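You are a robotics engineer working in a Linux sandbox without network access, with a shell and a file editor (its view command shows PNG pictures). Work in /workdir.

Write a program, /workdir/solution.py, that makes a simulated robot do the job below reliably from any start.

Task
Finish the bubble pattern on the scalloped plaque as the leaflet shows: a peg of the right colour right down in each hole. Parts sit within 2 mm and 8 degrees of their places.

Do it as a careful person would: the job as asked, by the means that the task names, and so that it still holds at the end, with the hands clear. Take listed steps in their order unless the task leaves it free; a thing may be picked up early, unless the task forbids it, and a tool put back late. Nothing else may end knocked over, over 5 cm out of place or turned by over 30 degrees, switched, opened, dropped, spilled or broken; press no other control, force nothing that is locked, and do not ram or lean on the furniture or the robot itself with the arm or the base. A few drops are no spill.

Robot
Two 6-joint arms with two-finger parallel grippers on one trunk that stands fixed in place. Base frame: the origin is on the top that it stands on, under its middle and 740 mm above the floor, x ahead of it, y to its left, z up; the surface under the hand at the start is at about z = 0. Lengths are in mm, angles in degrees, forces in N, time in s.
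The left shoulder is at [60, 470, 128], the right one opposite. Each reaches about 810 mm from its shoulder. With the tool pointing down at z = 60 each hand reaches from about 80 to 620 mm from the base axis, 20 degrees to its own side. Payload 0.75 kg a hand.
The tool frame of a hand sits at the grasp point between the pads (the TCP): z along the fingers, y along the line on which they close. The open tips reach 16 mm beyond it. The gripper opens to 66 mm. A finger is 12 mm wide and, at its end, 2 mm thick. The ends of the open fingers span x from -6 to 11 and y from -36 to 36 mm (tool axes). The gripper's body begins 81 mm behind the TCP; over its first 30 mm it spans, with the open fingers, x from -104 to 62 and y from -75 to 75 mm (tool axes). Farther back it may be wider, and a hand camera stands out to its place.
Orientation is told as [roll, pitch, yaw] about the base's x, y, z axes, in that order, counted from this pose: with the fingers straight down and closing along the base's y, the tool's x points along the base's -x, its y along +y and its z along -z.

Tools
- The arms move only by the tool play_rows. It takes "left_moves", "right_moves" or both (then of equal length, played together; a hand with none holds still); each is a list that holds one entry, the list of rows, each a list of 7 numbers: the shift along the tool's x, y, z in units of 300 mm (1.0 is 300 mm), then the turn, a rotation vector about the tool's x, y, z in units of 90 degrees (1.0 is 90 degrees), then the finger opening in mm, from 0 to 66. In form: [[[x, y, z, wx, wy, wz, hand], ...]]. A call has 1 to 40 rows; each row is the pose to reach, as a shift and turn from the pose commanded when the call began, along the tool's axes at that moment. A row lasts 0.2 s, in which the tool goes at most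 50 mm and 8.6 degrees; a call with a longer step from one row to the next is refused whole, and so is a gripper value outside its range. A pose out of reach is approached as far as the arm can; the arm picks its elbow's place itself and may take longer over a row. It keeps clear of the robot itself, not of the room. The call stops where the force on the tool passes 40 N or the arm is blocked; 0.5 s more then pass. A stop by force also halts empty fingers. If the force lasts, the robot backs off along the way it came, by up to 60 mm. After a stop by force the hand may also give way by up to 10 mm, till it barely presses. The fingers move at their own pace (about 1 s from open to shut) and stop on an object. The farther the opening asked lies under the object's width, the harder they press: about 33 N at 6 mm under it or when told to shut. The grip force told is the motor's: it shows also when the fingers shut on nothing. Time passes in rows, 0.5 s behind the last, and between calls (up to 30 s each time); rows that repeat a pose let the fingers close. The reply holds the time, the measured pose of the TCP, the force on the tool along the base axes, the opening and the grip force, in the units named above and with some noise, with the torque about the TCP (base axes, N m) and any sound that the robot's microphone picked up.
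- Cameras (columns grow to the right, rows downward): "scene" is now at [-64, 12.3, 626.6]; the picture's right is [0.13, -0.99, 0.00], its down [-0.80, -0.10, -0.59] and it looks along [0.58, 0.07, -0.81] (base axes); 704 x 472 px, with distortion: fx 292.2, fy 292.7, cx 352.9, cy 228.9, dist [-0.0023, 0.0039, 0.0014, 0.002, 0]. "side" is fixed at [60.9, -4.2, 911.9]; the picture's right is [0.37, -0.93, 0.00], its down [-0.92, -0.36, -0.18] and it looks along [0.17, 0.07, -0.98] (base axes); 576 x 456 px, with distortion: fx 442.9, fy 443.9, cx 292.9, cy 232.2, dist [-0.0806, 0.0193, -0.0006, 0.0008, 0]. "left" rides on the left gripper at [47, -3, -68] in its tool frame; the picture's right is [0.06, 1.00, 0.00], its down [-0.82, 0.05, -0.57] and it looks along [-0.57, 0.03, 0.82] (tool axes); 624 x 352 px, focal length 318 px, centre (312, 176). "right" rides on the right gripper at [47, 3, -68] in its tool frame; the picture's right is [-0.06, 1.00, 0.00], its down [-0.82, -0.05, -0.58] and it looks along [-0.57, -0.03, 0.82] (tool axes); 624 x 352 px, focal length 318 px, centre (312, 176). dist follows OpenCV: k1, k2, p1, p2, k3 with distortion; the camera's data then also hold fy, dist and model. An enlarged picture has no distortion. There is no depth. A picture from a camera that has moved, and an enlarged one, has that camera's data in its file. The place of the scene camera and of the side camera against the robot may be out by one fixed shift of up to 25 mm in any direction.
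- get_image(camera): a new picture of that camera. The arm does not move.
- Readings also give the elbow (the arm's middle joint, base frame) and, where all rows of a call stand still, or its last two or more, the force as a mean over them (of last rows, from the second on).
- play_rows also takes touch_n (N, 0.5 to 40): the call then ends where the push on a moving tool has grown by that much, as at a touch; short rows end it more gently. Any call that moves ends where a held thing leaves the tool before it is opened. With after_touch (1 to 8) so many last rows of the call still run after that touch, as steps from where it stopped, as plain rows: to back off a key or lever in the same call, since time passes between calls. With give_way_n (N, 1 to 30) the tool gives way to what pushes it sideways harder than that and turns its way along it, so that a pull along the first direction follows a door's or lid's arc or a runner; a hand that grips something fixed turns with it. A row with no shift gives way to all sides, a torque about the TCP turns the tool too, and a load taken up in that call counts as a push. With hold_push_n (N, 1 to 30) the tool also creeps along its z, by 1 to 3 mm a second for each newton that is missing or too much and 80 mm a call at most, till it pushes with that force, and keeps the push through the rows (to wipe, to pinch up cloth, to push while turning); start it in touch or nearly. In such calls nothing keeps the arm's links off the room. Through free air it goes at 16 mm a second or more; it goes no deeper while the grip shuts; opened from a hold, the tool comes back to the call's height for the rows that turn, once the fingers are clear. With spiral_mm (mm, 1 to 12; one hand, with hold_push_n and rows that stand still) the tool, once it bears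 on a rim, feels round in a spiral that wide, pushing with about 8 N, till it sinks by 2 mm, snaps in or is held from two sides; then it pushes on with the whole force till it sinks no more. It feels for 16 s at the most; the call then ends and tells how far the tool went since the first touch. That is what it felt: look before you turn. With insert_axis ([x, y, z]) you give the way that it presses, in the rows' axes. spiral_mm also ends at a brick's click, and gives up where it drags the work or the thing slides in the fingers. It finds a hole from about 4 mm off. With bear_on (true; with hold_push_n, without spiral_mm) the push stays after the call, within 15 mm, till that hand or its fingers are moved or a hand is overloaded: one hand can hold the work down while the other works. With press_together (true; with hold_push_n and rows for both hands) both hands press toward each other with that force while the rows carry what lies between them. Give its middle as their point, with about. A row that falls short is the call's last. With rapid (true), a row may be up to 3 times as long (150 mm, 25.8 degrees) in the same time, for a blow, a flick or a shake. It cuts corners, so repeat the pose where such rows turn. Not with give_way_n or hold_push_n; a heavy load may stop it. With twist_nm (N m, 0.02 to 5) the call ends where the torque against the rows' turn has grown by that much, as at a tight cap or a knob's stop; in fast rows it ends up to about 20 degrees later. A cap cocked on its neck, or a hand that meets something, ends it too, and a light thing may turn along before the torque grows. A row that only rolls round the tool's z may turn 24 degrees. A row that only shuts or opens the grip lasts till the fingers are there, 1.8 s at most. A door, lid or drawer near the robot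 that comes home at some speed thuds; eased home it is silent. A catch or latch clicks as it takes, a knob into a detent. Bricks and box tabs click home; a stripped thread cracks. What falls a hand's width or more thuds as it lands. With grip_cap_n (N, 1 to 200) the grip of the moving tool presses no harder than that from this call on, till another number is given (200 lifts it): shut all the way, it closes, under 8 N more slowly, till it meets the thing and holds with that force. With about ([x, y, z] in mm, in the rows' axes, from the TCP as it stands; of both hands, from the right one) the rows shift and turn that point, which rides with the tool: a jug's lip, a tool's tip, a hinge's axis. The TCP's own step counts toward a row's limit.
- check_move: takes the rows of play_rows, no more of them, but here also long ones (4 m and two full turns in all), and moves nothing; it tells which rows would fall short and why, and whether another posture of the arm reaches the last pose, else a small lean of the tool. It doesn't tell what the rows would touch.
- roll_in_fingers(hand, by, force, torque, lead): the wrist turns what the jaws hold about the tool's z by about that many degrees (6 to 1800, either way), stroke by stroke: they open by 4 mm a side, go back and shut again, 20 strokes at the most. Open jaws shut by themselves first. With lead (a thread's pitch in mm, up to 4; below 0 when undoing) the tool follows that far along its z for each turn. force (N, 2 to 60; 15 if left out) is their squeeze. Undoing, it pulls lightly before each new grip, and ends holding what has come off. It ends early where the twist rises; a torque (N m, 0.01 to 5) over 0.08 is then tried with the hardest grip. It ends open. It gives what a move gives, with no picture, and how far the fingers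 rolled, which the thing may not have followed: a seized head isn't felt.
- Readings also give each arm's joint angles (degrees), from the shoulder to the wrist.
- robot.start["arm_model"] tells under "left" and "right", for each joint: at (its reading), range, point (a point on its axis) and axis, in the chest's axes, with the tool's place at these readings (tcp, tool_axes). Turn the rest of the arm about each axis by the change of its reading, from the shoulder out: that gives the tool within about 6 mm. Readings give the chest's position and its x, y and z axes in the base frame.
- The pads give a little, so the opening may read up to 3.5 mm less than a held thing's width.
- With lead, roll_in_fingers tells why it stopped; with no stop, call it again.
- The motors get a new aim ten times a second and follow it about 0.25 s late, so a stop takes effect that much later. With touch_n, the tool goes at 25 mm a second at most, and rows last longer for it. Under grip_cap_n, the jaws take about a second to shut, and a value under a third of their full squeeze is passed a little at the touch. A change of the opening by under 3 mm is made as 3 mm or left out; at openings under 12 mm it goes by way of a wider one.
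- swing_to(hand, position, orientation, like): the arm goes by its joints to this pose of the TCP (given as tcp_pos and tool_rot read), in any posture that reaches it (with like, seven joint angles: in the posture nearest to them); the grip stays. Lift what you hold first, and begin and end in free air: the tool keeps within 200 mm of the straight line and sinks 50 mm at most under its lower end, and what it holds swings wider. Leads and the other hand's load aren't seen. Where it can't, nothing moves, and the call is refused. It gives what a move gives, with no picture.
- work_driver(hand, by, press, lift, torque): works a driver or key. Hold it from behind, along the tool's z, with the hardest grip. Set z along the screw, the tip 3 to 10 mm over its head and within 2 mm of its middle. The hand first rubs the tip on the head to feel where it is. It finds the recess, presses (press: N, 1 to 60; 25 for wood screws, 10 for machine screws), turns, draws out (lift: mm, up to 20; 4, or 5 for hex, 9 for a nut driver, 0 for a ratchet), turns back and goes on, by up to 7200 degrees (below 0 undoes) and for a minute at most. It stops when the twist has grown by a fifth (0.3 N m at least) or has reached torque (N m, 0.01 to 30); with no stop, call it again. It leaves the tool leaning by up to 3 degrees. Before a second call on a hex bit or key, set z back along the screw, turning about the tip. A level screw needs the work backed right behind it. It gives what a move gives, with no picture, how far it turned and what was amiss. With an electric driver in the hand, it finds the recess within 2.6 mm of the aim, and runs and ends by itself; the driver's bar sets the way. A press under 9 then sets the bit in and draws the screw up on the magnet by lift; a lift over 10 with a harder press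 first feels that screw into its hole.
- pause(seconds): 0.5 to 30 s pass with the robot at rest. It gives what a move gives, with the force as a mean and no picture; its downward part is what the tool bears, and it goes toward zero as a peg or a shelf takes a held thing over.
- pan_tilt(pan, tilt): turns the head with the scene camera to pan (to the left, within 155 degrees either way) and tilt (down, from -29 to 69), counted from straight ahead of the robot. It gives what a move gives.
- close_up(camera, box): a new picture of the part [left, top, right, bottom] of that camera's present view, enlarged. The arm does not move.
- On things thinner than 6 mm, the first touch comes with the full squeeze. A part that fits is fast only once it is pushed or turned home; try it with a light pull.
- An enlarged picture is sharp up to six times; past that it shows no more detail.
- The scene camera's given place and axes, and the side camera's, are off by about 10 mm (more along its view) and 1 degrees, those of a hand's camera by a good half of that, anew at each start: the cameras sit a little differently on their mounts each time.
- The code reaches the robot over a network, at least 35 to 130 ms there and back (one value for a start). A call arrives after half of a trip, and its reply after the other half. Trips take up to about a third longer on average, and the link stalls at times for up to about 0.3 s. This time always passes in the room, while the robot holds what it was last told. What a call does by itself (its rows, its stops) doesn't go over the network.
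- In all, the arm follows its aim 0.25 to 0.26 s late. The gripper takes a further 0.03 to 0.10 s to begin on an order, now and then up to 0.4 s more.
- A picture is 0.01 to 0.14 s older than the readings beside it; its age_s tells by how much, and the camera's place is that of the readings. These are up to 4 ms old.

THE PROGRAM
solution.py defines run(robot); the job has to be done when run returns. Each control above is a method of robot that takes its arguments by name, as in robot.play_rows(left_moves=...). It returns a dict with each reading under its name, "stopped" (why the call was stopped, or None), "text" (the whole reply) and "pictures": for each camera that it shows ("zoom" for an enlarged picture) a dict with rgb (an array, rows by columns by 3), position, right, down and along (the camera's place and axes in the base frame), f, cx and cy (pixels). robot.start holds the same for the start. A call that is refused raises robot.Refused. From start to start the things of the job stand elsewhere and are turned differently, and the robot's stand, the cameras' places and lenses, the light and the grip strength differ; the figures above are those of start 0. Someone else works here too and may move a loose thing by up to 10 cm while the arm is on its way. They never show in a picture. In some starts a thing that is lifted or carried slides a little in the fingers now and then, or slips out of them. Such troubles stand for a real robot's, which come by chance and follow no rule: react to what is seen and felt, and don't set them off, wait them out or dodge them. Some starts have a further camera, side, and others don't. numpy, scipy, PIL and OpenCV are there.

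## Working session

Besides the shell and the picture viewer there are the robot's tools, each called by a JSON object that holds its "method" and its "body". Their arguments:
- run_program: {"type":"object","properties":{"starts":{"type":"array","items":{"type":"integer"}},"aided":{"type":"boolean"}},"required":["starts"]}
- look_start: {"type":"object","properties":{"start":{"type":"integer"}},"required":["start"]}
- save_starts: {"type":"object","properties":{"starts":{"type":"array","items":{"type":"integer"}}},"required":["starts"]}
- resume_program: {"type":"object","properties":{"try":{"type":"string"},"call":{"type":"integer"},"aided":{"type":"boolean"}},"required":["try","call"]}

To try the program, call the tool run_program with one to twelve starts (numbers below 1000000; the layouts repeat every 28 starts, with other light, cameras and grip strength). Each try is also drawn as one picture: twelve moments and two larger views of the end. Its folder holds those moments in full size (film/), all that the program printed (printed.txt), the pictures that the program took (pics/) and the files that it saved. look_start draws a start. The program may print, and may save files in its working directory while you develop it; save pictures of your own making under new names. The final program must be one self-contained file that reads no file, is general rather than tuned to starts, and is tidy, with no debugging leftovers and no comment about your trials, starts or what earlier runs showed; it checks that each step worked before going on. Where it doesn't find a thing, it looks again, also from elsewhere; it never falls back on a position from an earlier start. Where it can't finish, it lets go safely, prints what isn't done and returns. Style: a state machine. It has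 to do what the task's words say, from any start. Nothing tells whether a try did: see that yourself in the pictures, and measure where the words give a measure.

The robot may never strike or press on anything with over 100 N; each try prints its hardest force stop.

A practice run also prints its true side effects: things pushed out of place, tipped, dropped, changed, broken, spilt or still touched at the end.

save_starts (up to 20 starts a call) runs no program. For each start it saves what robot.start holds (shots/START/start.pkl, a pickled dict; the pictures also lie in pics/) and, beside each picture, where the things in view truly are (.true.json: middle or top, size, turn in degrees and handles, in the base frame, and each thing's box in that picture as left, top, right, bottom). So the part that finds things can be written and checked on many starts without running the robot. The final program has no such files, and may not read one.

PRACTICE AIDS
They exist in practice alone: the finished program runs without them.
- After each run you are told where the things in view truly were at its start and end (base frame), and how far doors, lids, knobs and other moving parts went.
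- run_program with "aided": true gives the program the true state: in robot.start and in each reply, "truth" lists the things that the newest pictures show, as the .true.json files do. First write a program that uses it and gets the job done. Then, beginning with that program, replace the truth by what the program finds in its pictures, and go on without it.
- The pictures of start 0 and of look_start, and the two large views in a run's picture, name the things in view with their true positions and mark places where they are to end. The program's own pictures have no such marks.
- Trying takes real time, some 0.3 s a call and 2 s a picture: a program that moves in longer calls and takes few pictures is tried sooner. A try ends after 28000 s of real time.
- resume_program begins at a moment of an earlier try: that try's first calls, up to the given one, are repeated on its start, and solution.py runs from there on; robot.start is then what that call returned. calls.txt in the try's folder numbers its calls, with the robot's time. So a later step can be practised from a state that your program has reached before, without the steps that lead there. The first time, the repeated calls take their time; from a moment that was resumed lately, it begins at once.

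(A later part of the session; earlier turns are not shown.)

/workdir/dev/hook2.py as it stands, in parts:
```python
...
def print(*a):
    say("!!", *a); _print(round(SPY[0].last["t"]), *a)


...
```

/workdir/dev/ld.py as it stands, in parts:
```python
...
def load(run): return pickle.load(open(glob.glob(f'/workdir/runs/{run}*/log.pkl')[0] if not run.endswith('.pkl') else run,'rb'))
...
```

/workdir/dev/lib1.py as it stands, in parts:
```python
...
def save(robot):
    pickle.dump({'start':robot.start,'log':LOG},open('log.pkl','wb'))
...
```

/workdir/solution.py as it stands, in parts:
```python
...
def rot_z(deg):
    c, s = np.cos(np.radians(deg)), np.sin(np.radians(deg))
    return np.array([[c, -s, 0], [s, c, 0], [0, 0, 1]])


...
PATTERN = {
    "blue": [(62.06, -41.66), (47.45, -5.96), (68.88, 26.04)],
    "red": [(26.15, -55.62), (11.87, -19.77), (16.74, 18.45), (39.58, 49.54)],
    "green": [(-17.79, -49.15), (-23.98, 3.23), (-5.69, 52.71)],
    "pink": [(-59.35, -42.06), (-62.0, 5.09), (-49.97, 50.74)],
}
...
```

```bash
cd /workdir; for d in runs/031_*; do echo "== $d"; cat $d/printed.txt | tail -12; done
```

```text
== runs/031_start1008
Done: every hole has its peg.
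== runs/031_start1011
Done: every hole has its peg.
== runs/031_start1014
PICK: the left hand does not get down round the pink peg
Done: every hole has its peg.
== runs/031_start1017
Done: every hole has its peg.
== runs/031_start1020
MEASURE: no blue peg is at [ -13. -337.]
Done: every hole has its peg.
== runs/031_start1022
PICK: the blue peg is no longer there
PICK: the right hand has not got hold of the blue peg
Done: every hole has its peg.
== runs/031_start1025
MEASURE: no blue peg is at [ 238. -244.]
Done: every hole has its peg.
== runs/031_start1028
PICK: the blue peg is no longer there
Done: every hole has its peg.
== runs/031_start1029
INSPECT: the right arm has no free way to [143. -56. 109.]
Done: every hole has its peg.
== runs/031_start1035
Done: every hole has its peg.
```

```bash
cd /workdir; python3 -c "
from PIL import Image
import glob
fs=sorted(glob.glob('runs/031_*/film/11_*.png'))
ims=[Image.open(f).convert('RGB') for f in fs]
print([i.size for i in ims])
print(Image.open('runs/031_start1029/film.png').size)
"
for d in runs/031_*; do cmp $d/solution.py solution.py; done; echo same
```

```text
[(640, 400), (640, 400), (640, 400), (640, 400), (640, 400), (640, 400), (640, 400), (640, 400), (640, 400), (640, 400)]
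(1280, 1000)
same
```

View /workdir/runs/031_start1022/film.png

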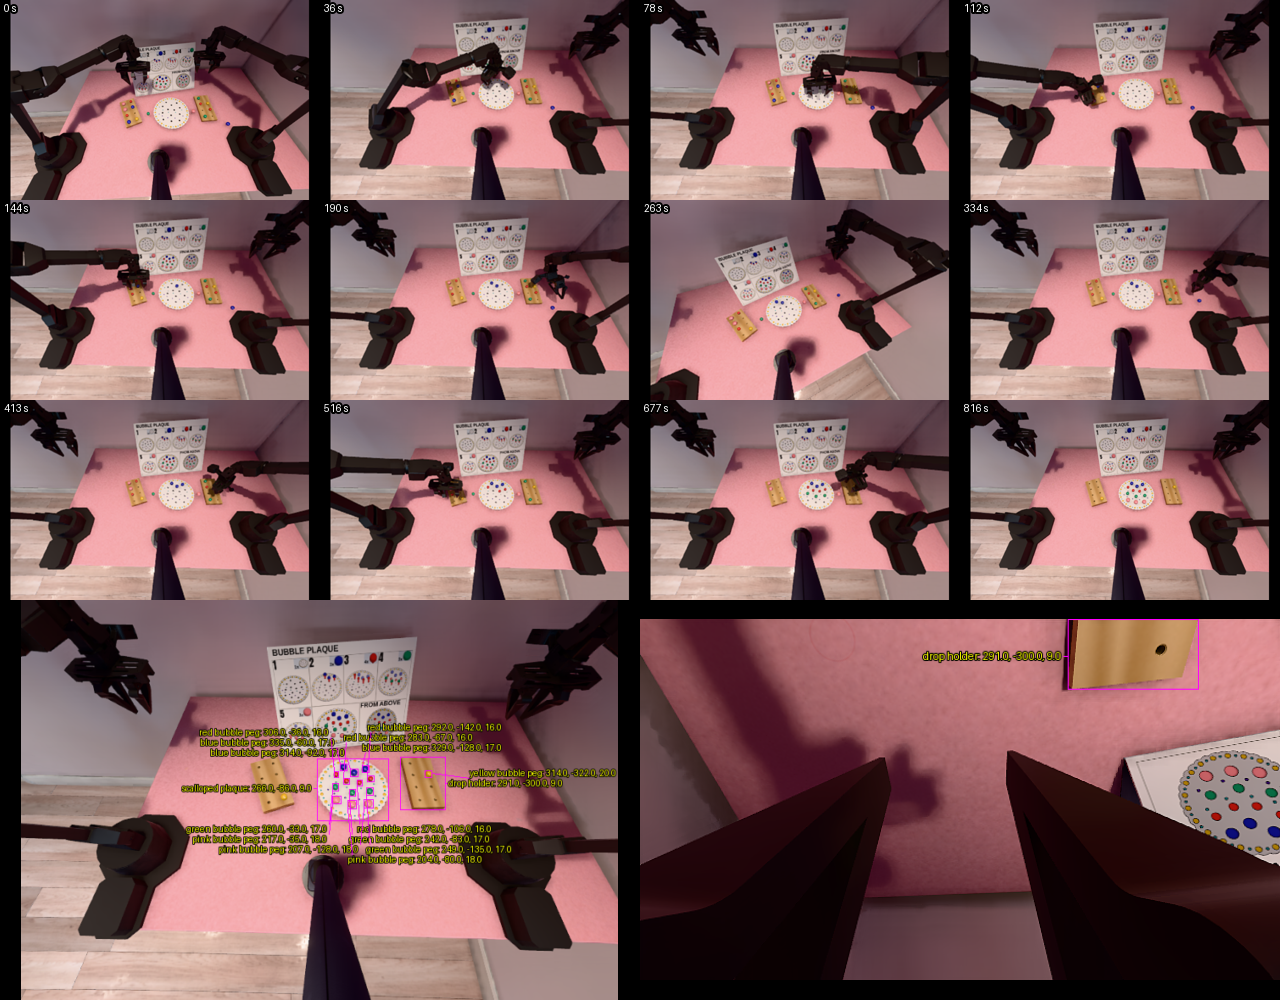

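```bash
cd /workdir; python3 -c "
from PIL import Image, ImageDraw
import glob
fs=sorted(glob.glob('runs/031_*/film/11_*.png'))
W=Image.new('RGB',(1600,1350))
for i,f in enumerate(fs):
    im=Image.open(f).convert('RGB').crop((220,40,460,310)).resize((400,450),Image.LANCZOS)
    ImageDraw.Draw(im).text((4,4),f.split('/')[1],fill=(255,255,0))
    W.paste(im,((i%4)*400,(i//4)*450))
W.save('/tmp/ends031.png')
"; ls runs/031_start1022/pics | tail -8; tail -5 runs/031_start1022/calls.txt
```

```text
526_zoom.json
526_zoom.png
527_zoom.json
527_zoom.png
528_zoom.json
528_zoom.png
529_zoom.json
529_zoom.png
479 815.3 s close_up
480 815.6 s close_up
481 816.0 s close_up
482 816.2 s close_up
483 816.4 s close_up
```

View /tmp/ends031.png

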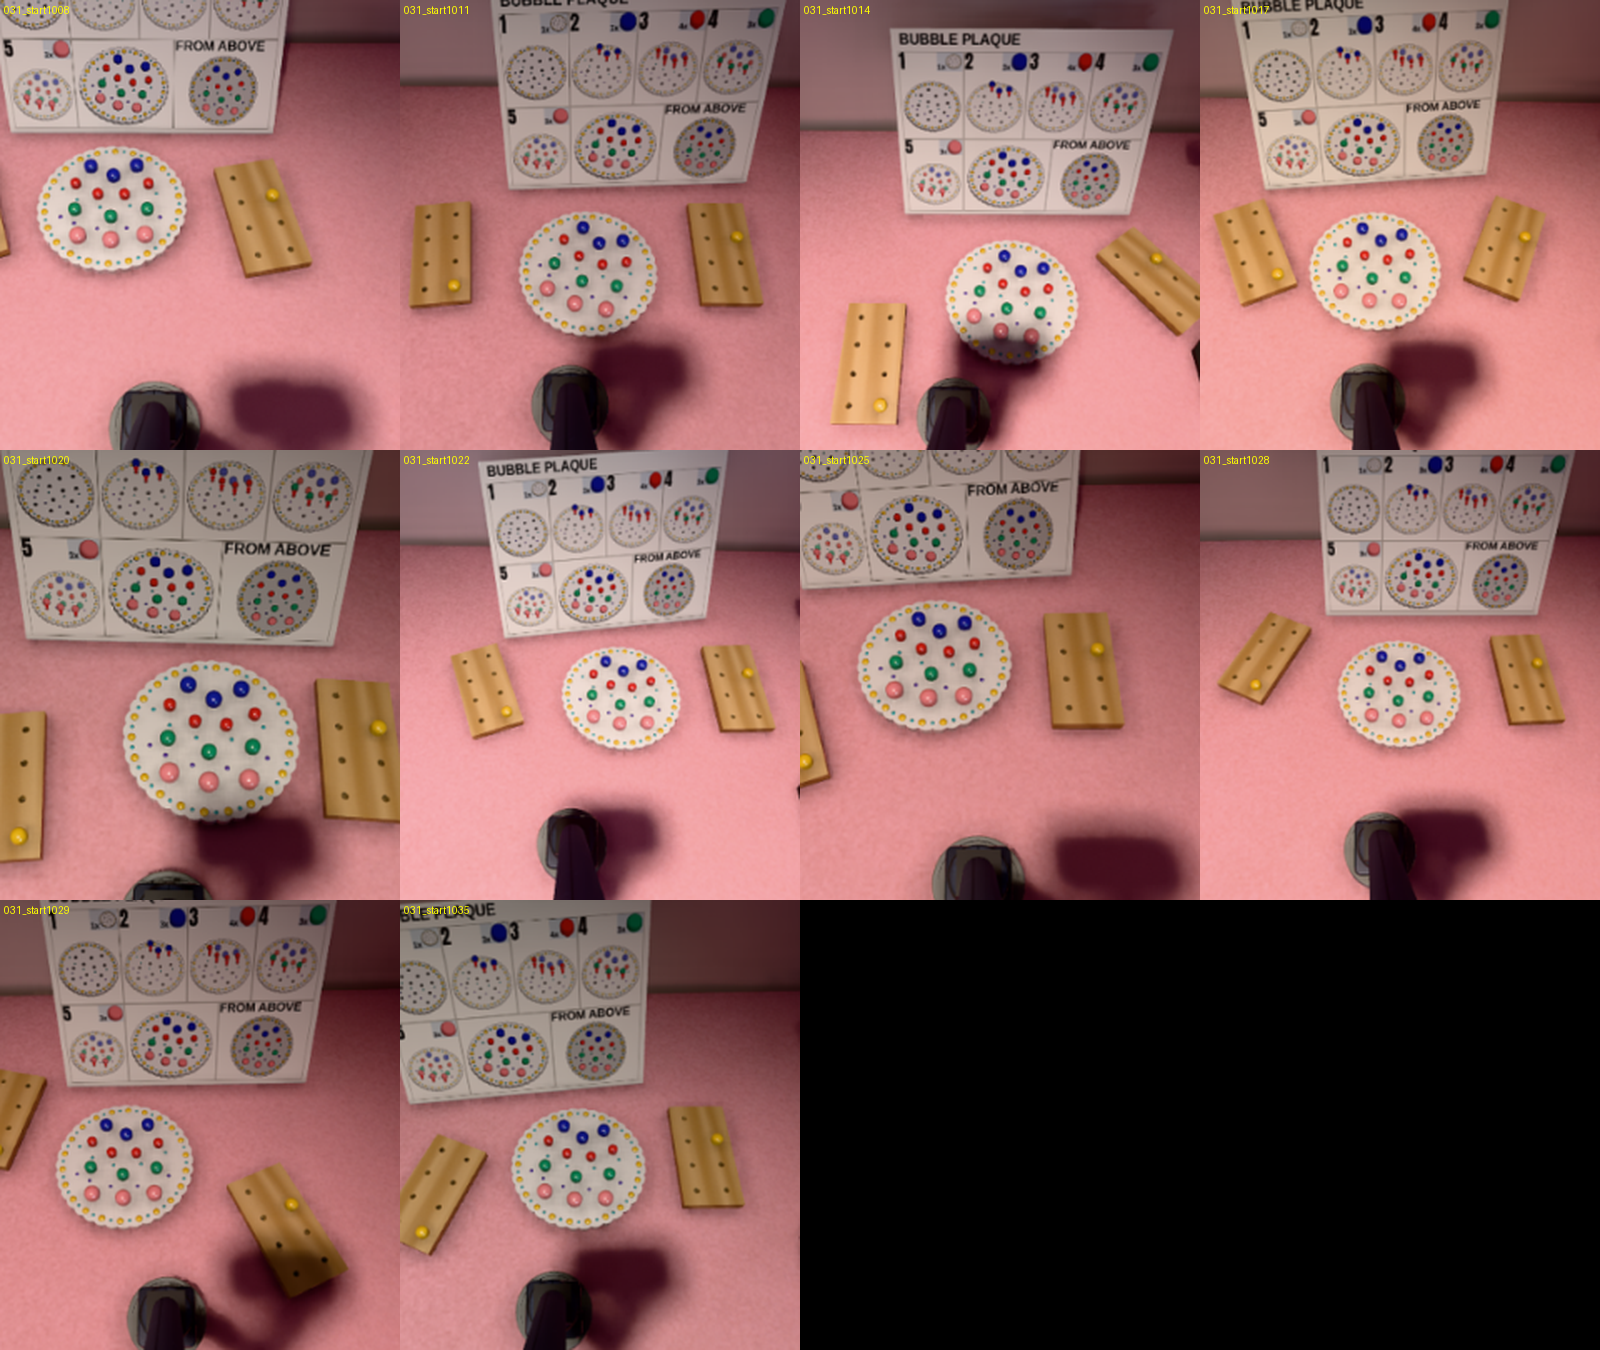

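```bash
cd /workdir; sed -n 1,90p solution.py; grep -n -i -E "open\(|pickle|truth|imwrite|\.save|debug|trial|start [0-9]" solution.py
```

```text
"""Finishes the bubble pattern on the scalloped plaque, colour by colour in the leaflet's order.

The plaque's printed marks are used to calibrate both arms and all cameras. Each peg is then viewed from several
sides, taken by its head (a lying one by its stem, to be handed to the other hand), lowered into a hole of its colour
and checked. `Job` at the end is the state machine. Lengths are in mm and angles in degrees.
"""

import copy
import enum
import functools
import heapq
import itertools

import cv2
import numpy as np
from scipy import ndimage
from scipy.optimize import least_squares
from scipy.spatial.distance import cdist
from scipy.spatial.transform import Rotation

# ---------------------------------------------------------------- geometry

UP = np.array([0.0, 0.0, 1.0])
TOOL_DOWN = np.diag([-1.0, 1.0, -1.0])
TIPS = np.array([0.0, 0.0, 16.0])


def unit(v):
    return np.asarray(v, float) / max(np.linalg.norm(v), 1e-9)


def rot_y(deg):
    c, s = np.cos(np.radians(deg)), np.sin(np.radians(deg))
    return np.array([[c, 0, s], [0, 1, 0], [-s, 0, c]])


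def rot_z(deg):
    c, s = np.cos(np.radians(deg)), np.sin(np.radians(deg))
    return np.array([[c, -s, 0], [s, c, 0], [0, 0, 1]])


def rot_vec(deg):
    """Rotation matrix of a rotation vector given in degrees."""
    return cv2.Rodrigues(np.radians(np.asarray(deg, float)))[0]


def vec_of(rot):
    """Rotation vector, in degrees, of a rotation matrix."""
    return Rotation.from_matrix(rot).as_rotvec(degrees=True)


def bearing(v):
    return float(np.degrees(np.arctan2(v[1], v[0])))


def angle_between(a, b):
    return float(np.degrees(np.arccos(np.clip(unit(a) @ unit(b), -1, 1))))


def tool_axes(heading, lean=0.0):
    """Tool pointing down with its camera looking along `heading`; `lean` swings the tips that way."""
    return rot_z(heading) @ rot_y(-lean) @ TOOL_DOWN


class Pose:
    """A rigid frame: `rot` holds its axes as columns and `pos` is its origin."""

    def __init__(self, rot, pos):
        self.rot, self.pos = np.asarray(rot, float), np.asarray(pos, float)

    def __matmul__(self, other):
        if isinstance(other, Pose):
            return Pose(self.rot @ other.rot, self.rot @ other.pos + self.pos)
        return np.asarray(other, float) @ self.rot.T + self.pos

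    def inverse(self):
        return Pose(self.rot.T, -self.rot.T @ self.pos)

    def shifted(self, by):
        return Pose(self.rot, self.pos + by)

    def nudged(self, step):
        """The frame turned by step[:3] (degrees) and shifted by step[3:], both in its own axes."""
        return self @ Pose(rot_vec(step[:3]), step[3:])

    def towards(self, other, part):
        turn = vec_of(self.rot.T @ other.rot)
        return Pose(self.rot @ rot_vec(turn * part), self.pos + (other.pos - self.pos) * part)


720:            trial = moved(x)
721:            gaps = [Outline(trial, patch).distances(points).min(0) * clear / (0.2 * reach * Patch.SCALE)
768:    trials = [Peg.at(peg.colour, peg.middle, axis) for axis in DIRECTIONS]
769:    support = np.array([sum(line_up(trial, patch)[0] for patch in patches) for trial in trials])
```

```bash
cd /workdir; python3 -c "
from PIL import Image, ImageDraw
import glob
fs=sorted(glob.glob('runs/031_*/film.png'))
for k in range(3):
    sub=fs[k*4:k*4+4]
    W=Image.new('RGB',(1920,1200))
    for i,f in enumerate(sub):
        im=Image.open(f).convert('RGB').crop((0,600,640,1000)).resize((960,600),Image.LANCZOS)
        ImageDraw.Draw(im).text((4,4),f.split('/')[1],fill=(255,255,255))
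        W.paste(im,((i%2)*960,(i//2)*600))
    W.save(f'/tmp/lab{k}.png')
"
```

```text
(no output)
```

View /tmp/lab0.png

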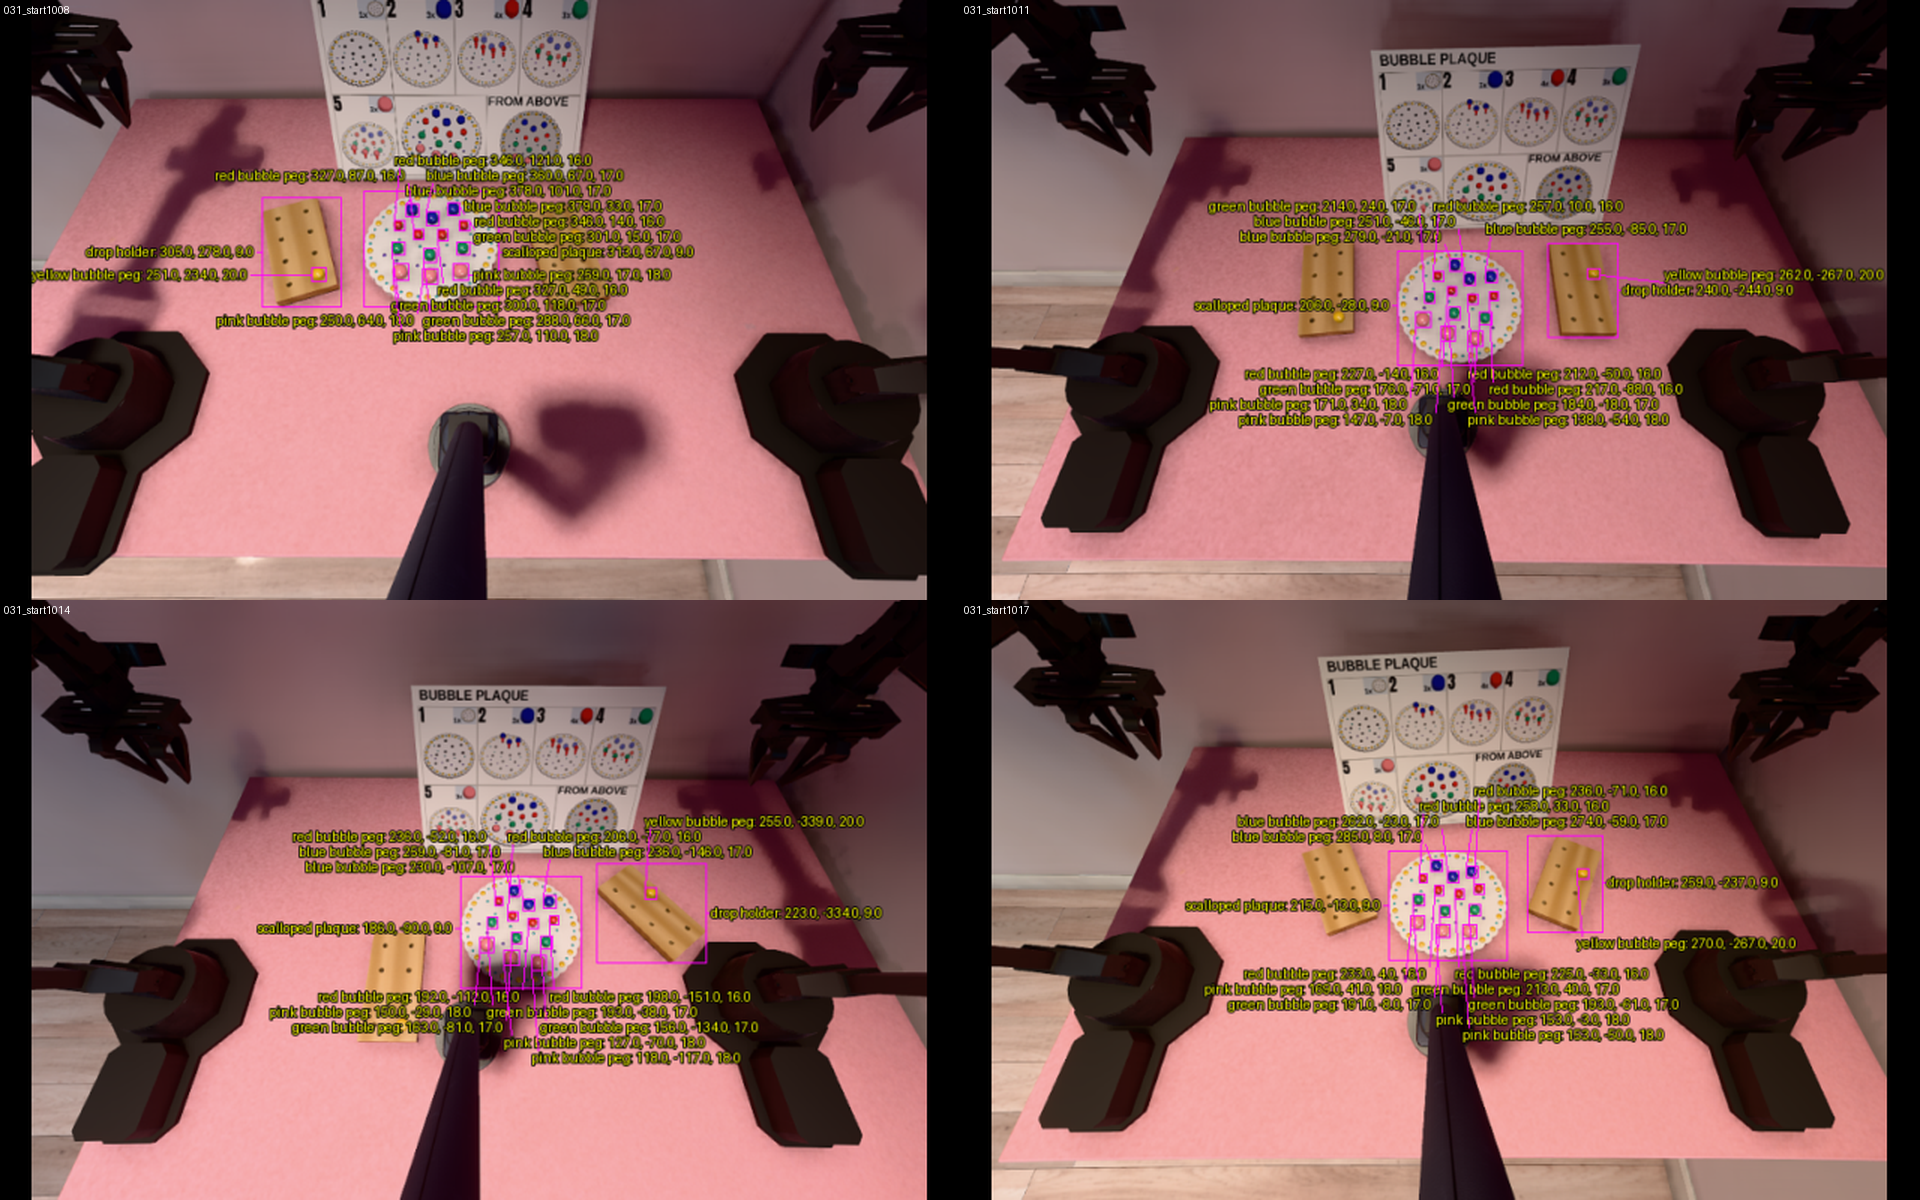

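```bash
cd /workdir; grep -n -A14 "^HOLES" solution.py
```

```text
398:HOLES = [(colour, np.array([x, y, 0.0])) for colour, places in PATTERN.items() for x, y in places]
399-HOLE, TEAL, PURPLE, YELLOW = range(4)
400-
401-
402-def plaque_marks():
403-    """Holes, printed dots and rim beads in the plaque's own frame: their places and their kinds."""
404-    rim = np.arange(22) * 360 / 22
405-    groups = [
406-        (HOLE, [place[:2] for _, place in HOLES]),
407-        (TEAL, [(-6.52, -25.49), (9.82, -65.49), (35.63, 70.21), (13.36, 49.99), (-3.67, 17.6)]),
408-        (PURPLE, [(-43.57, -17.52), (-31.19, -66.38), (-13.21, 74.34), (-26.35, 55.43), (-39.41, 23.56)]),
409-        (YELLOW, [BEAD_RING * rot_z(angle + 9.4)[:2, 0] for angle in rim]),
410-        (TEAL, [BEAD_RING * rot_z(angle + 17.58)[:2, 0] for angle in rim]),
411-    ]
412-    table = np.array([(x, y, 0.0, kind) for kind, places in groups for x, y in places])
```

```bash
cd /workdir; python3 -B - <<'E'
import numpy as np, solution as S
from scipy.optimize import linear_sum_assignment
D={
1008:((313,67),dict(blue=[(360,67),(378,101),(379,33)],red=[(346,121),(327,87),(346,14),(327,49)],green=[(301,15),(300,118),(288,66)],pink=[(259,17),(250,64),(257,110)])),
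1011:((208,-28),dict(blue=[(251,-46),(279,-21),(255,-85)],red=[(257,10),(227,-14),(212,-50),(217,-88)],green=[(214,24),(176,-71),(184,-18)],pink=[(171,34),(147,-7),(138,-54)])),
1014:((186,-90),dict(blue=[(259,-81),(230,-107),(236,-146)],red=[(236,-52),(206,-77),(192,-112),(198,-151)],green=[(193,-38),(163,-81),(156,-134)],pink=[(150,-29),(127,-70),(118,-117)])),
1017:((215,-13),dict(blue=[(262,-23),(285,8),(274,-59)],red=[(236,-71),(258,33),(233,4),(225,-33)],green=[(213,40),(191,-8),(193,-61)],pink=[(169,41),(153,-3),(153,-50)])),
1022:((266,-86),dict(blue=[(335,-60),(314,-92),(329,-128)],red=[(306,-36),(292,-142),(283,-67),(278,-106)],green=[(260,-33),(242,-83),(249,-135)],pink=[(217,-35),(207,-128),(204,-80)])),
}
for k,(c,P) in D.items():
    best=None
    for a in np.arange(0,360,0.1):
        R=S.rot_z(a)[:2,:2]; e=[]
        for col,pl in S.PATTERN.items():
            H=np.array(pl)@R.T+c; M=np.linalg.norm(H[:,None]-np.array(P[col])[None],axis=2)
            i,j=linear_sum_assignment(M); e+=list(M[i,j])
        s=np.sum(np.square(e))
        if best is None or s<best[0]: best=(s,a,max(e),np.mean(e))
    print(k,'turn %.1f worst %.2f mean %.2f'%best[1:])
E
md5sum solution.py
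```

```text
1008 turn 7.3 worst 1.41 mean 0.82
1011 turn 345.0 worst 2.43 mean 2.04
1014 turn 346.0 worst 1.11 mean 0.62
1017 turn 355.6 worst 0.97 mean 0.52
1022 turn 359.9 worst 1.04 mean 0.56
628b8af8cb9f666c7cce38498a824247  solution.py
```

```bash
cd /workdir; python3 -c "
from PIL import Image
im=Image.open('runs/031_start1011/film.png').convert('RGB').crop((150,790,300,818)).resize((1500,280),Image.NEAREST); im.save('/tmp/l1011.png')"
```

```text
(no output)
```

View /tmp/l1011.png

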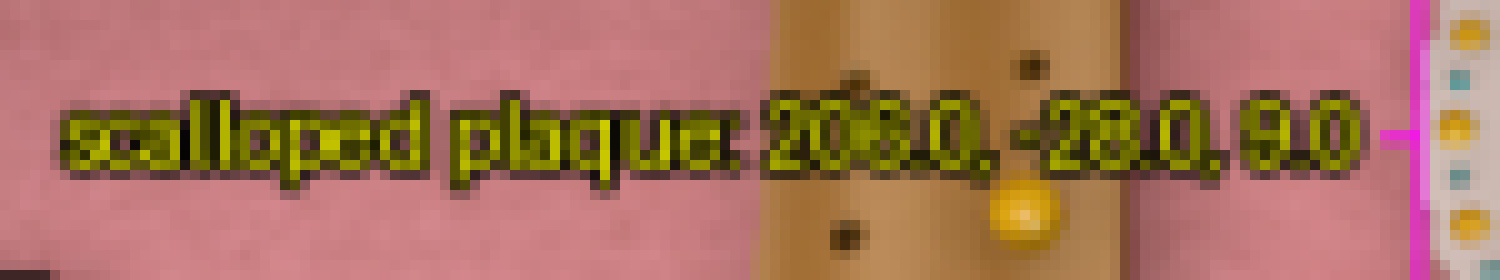

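{"method": "save_starts", "body": {"starts": [1011]}}

```text
shots/1011: start.pkl, pics/000_scene.true.json, pics/000_right.true.json, pics/000_left.true.json, pics/000_side.true.json
```

```bash
cd /workdir; python3 -B - <<'E'
import json, numpy as np, solution as S
from scipy.optimize import linear_sum_assignment
t=json.load(open('shots/1011/pics/000_scene.true.json'))
things=t if isinstance(t,list) else t.get('things',t)
for o in things:
    if 'plaque' in json.dumps(o): print(o)
P=dict(blue=[(251,-46),(279,-21),(255,-85)],red=[(257,10),(227,-14),(212,-50),(217,-88)],green=[(214,24),(176,-71),(184,-18)],pink=[(171,34),(147,-7),(138,-54)])
c=(206,-28); best=None
for a in np.arange(0,360,0.1):
    R=S.rot_z(a)[:2,:2]; e=[]
    for col,pl in S.PATTERN.items():
        H=np.array(pl)@R.T+c; M=np.linalg.norm(H[:,None]-np.array(P[col])[None],axis=2)
        i,j=linear_sum_assignment(M); e+=list(M[i,j])
    s=np.sum(np.square(e))
    if best is None or s<best[0]: best=(s,a,max(e),np.mean(e))
print('with 206: turn %.1f worst %.2f mean %.2f'%best[1:])
E
```

```text
{'name': 'scalloped plaque', 'centre': [206.0, -28.0, 9.0], 'size': [214.0, 214.0, 18.0], 'yaw': -104.0, 'tilt': 0, 'foot_top_z': [0.0, 18.0], 'box': [322, 184, 420, 274]}
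{'name': 'plaque leaflet', 'centre': [471.0, -97.0, 133.0], 'size': [420.0, 193.0, 265.0], 'yaw': -87.0, 'tilt': 0, 'foot_top_z': [0.0, 265.0], 'box': [303, 19, 516, 169]}
with 206: turn 345.0 worst 0.76 mean 0.49
```

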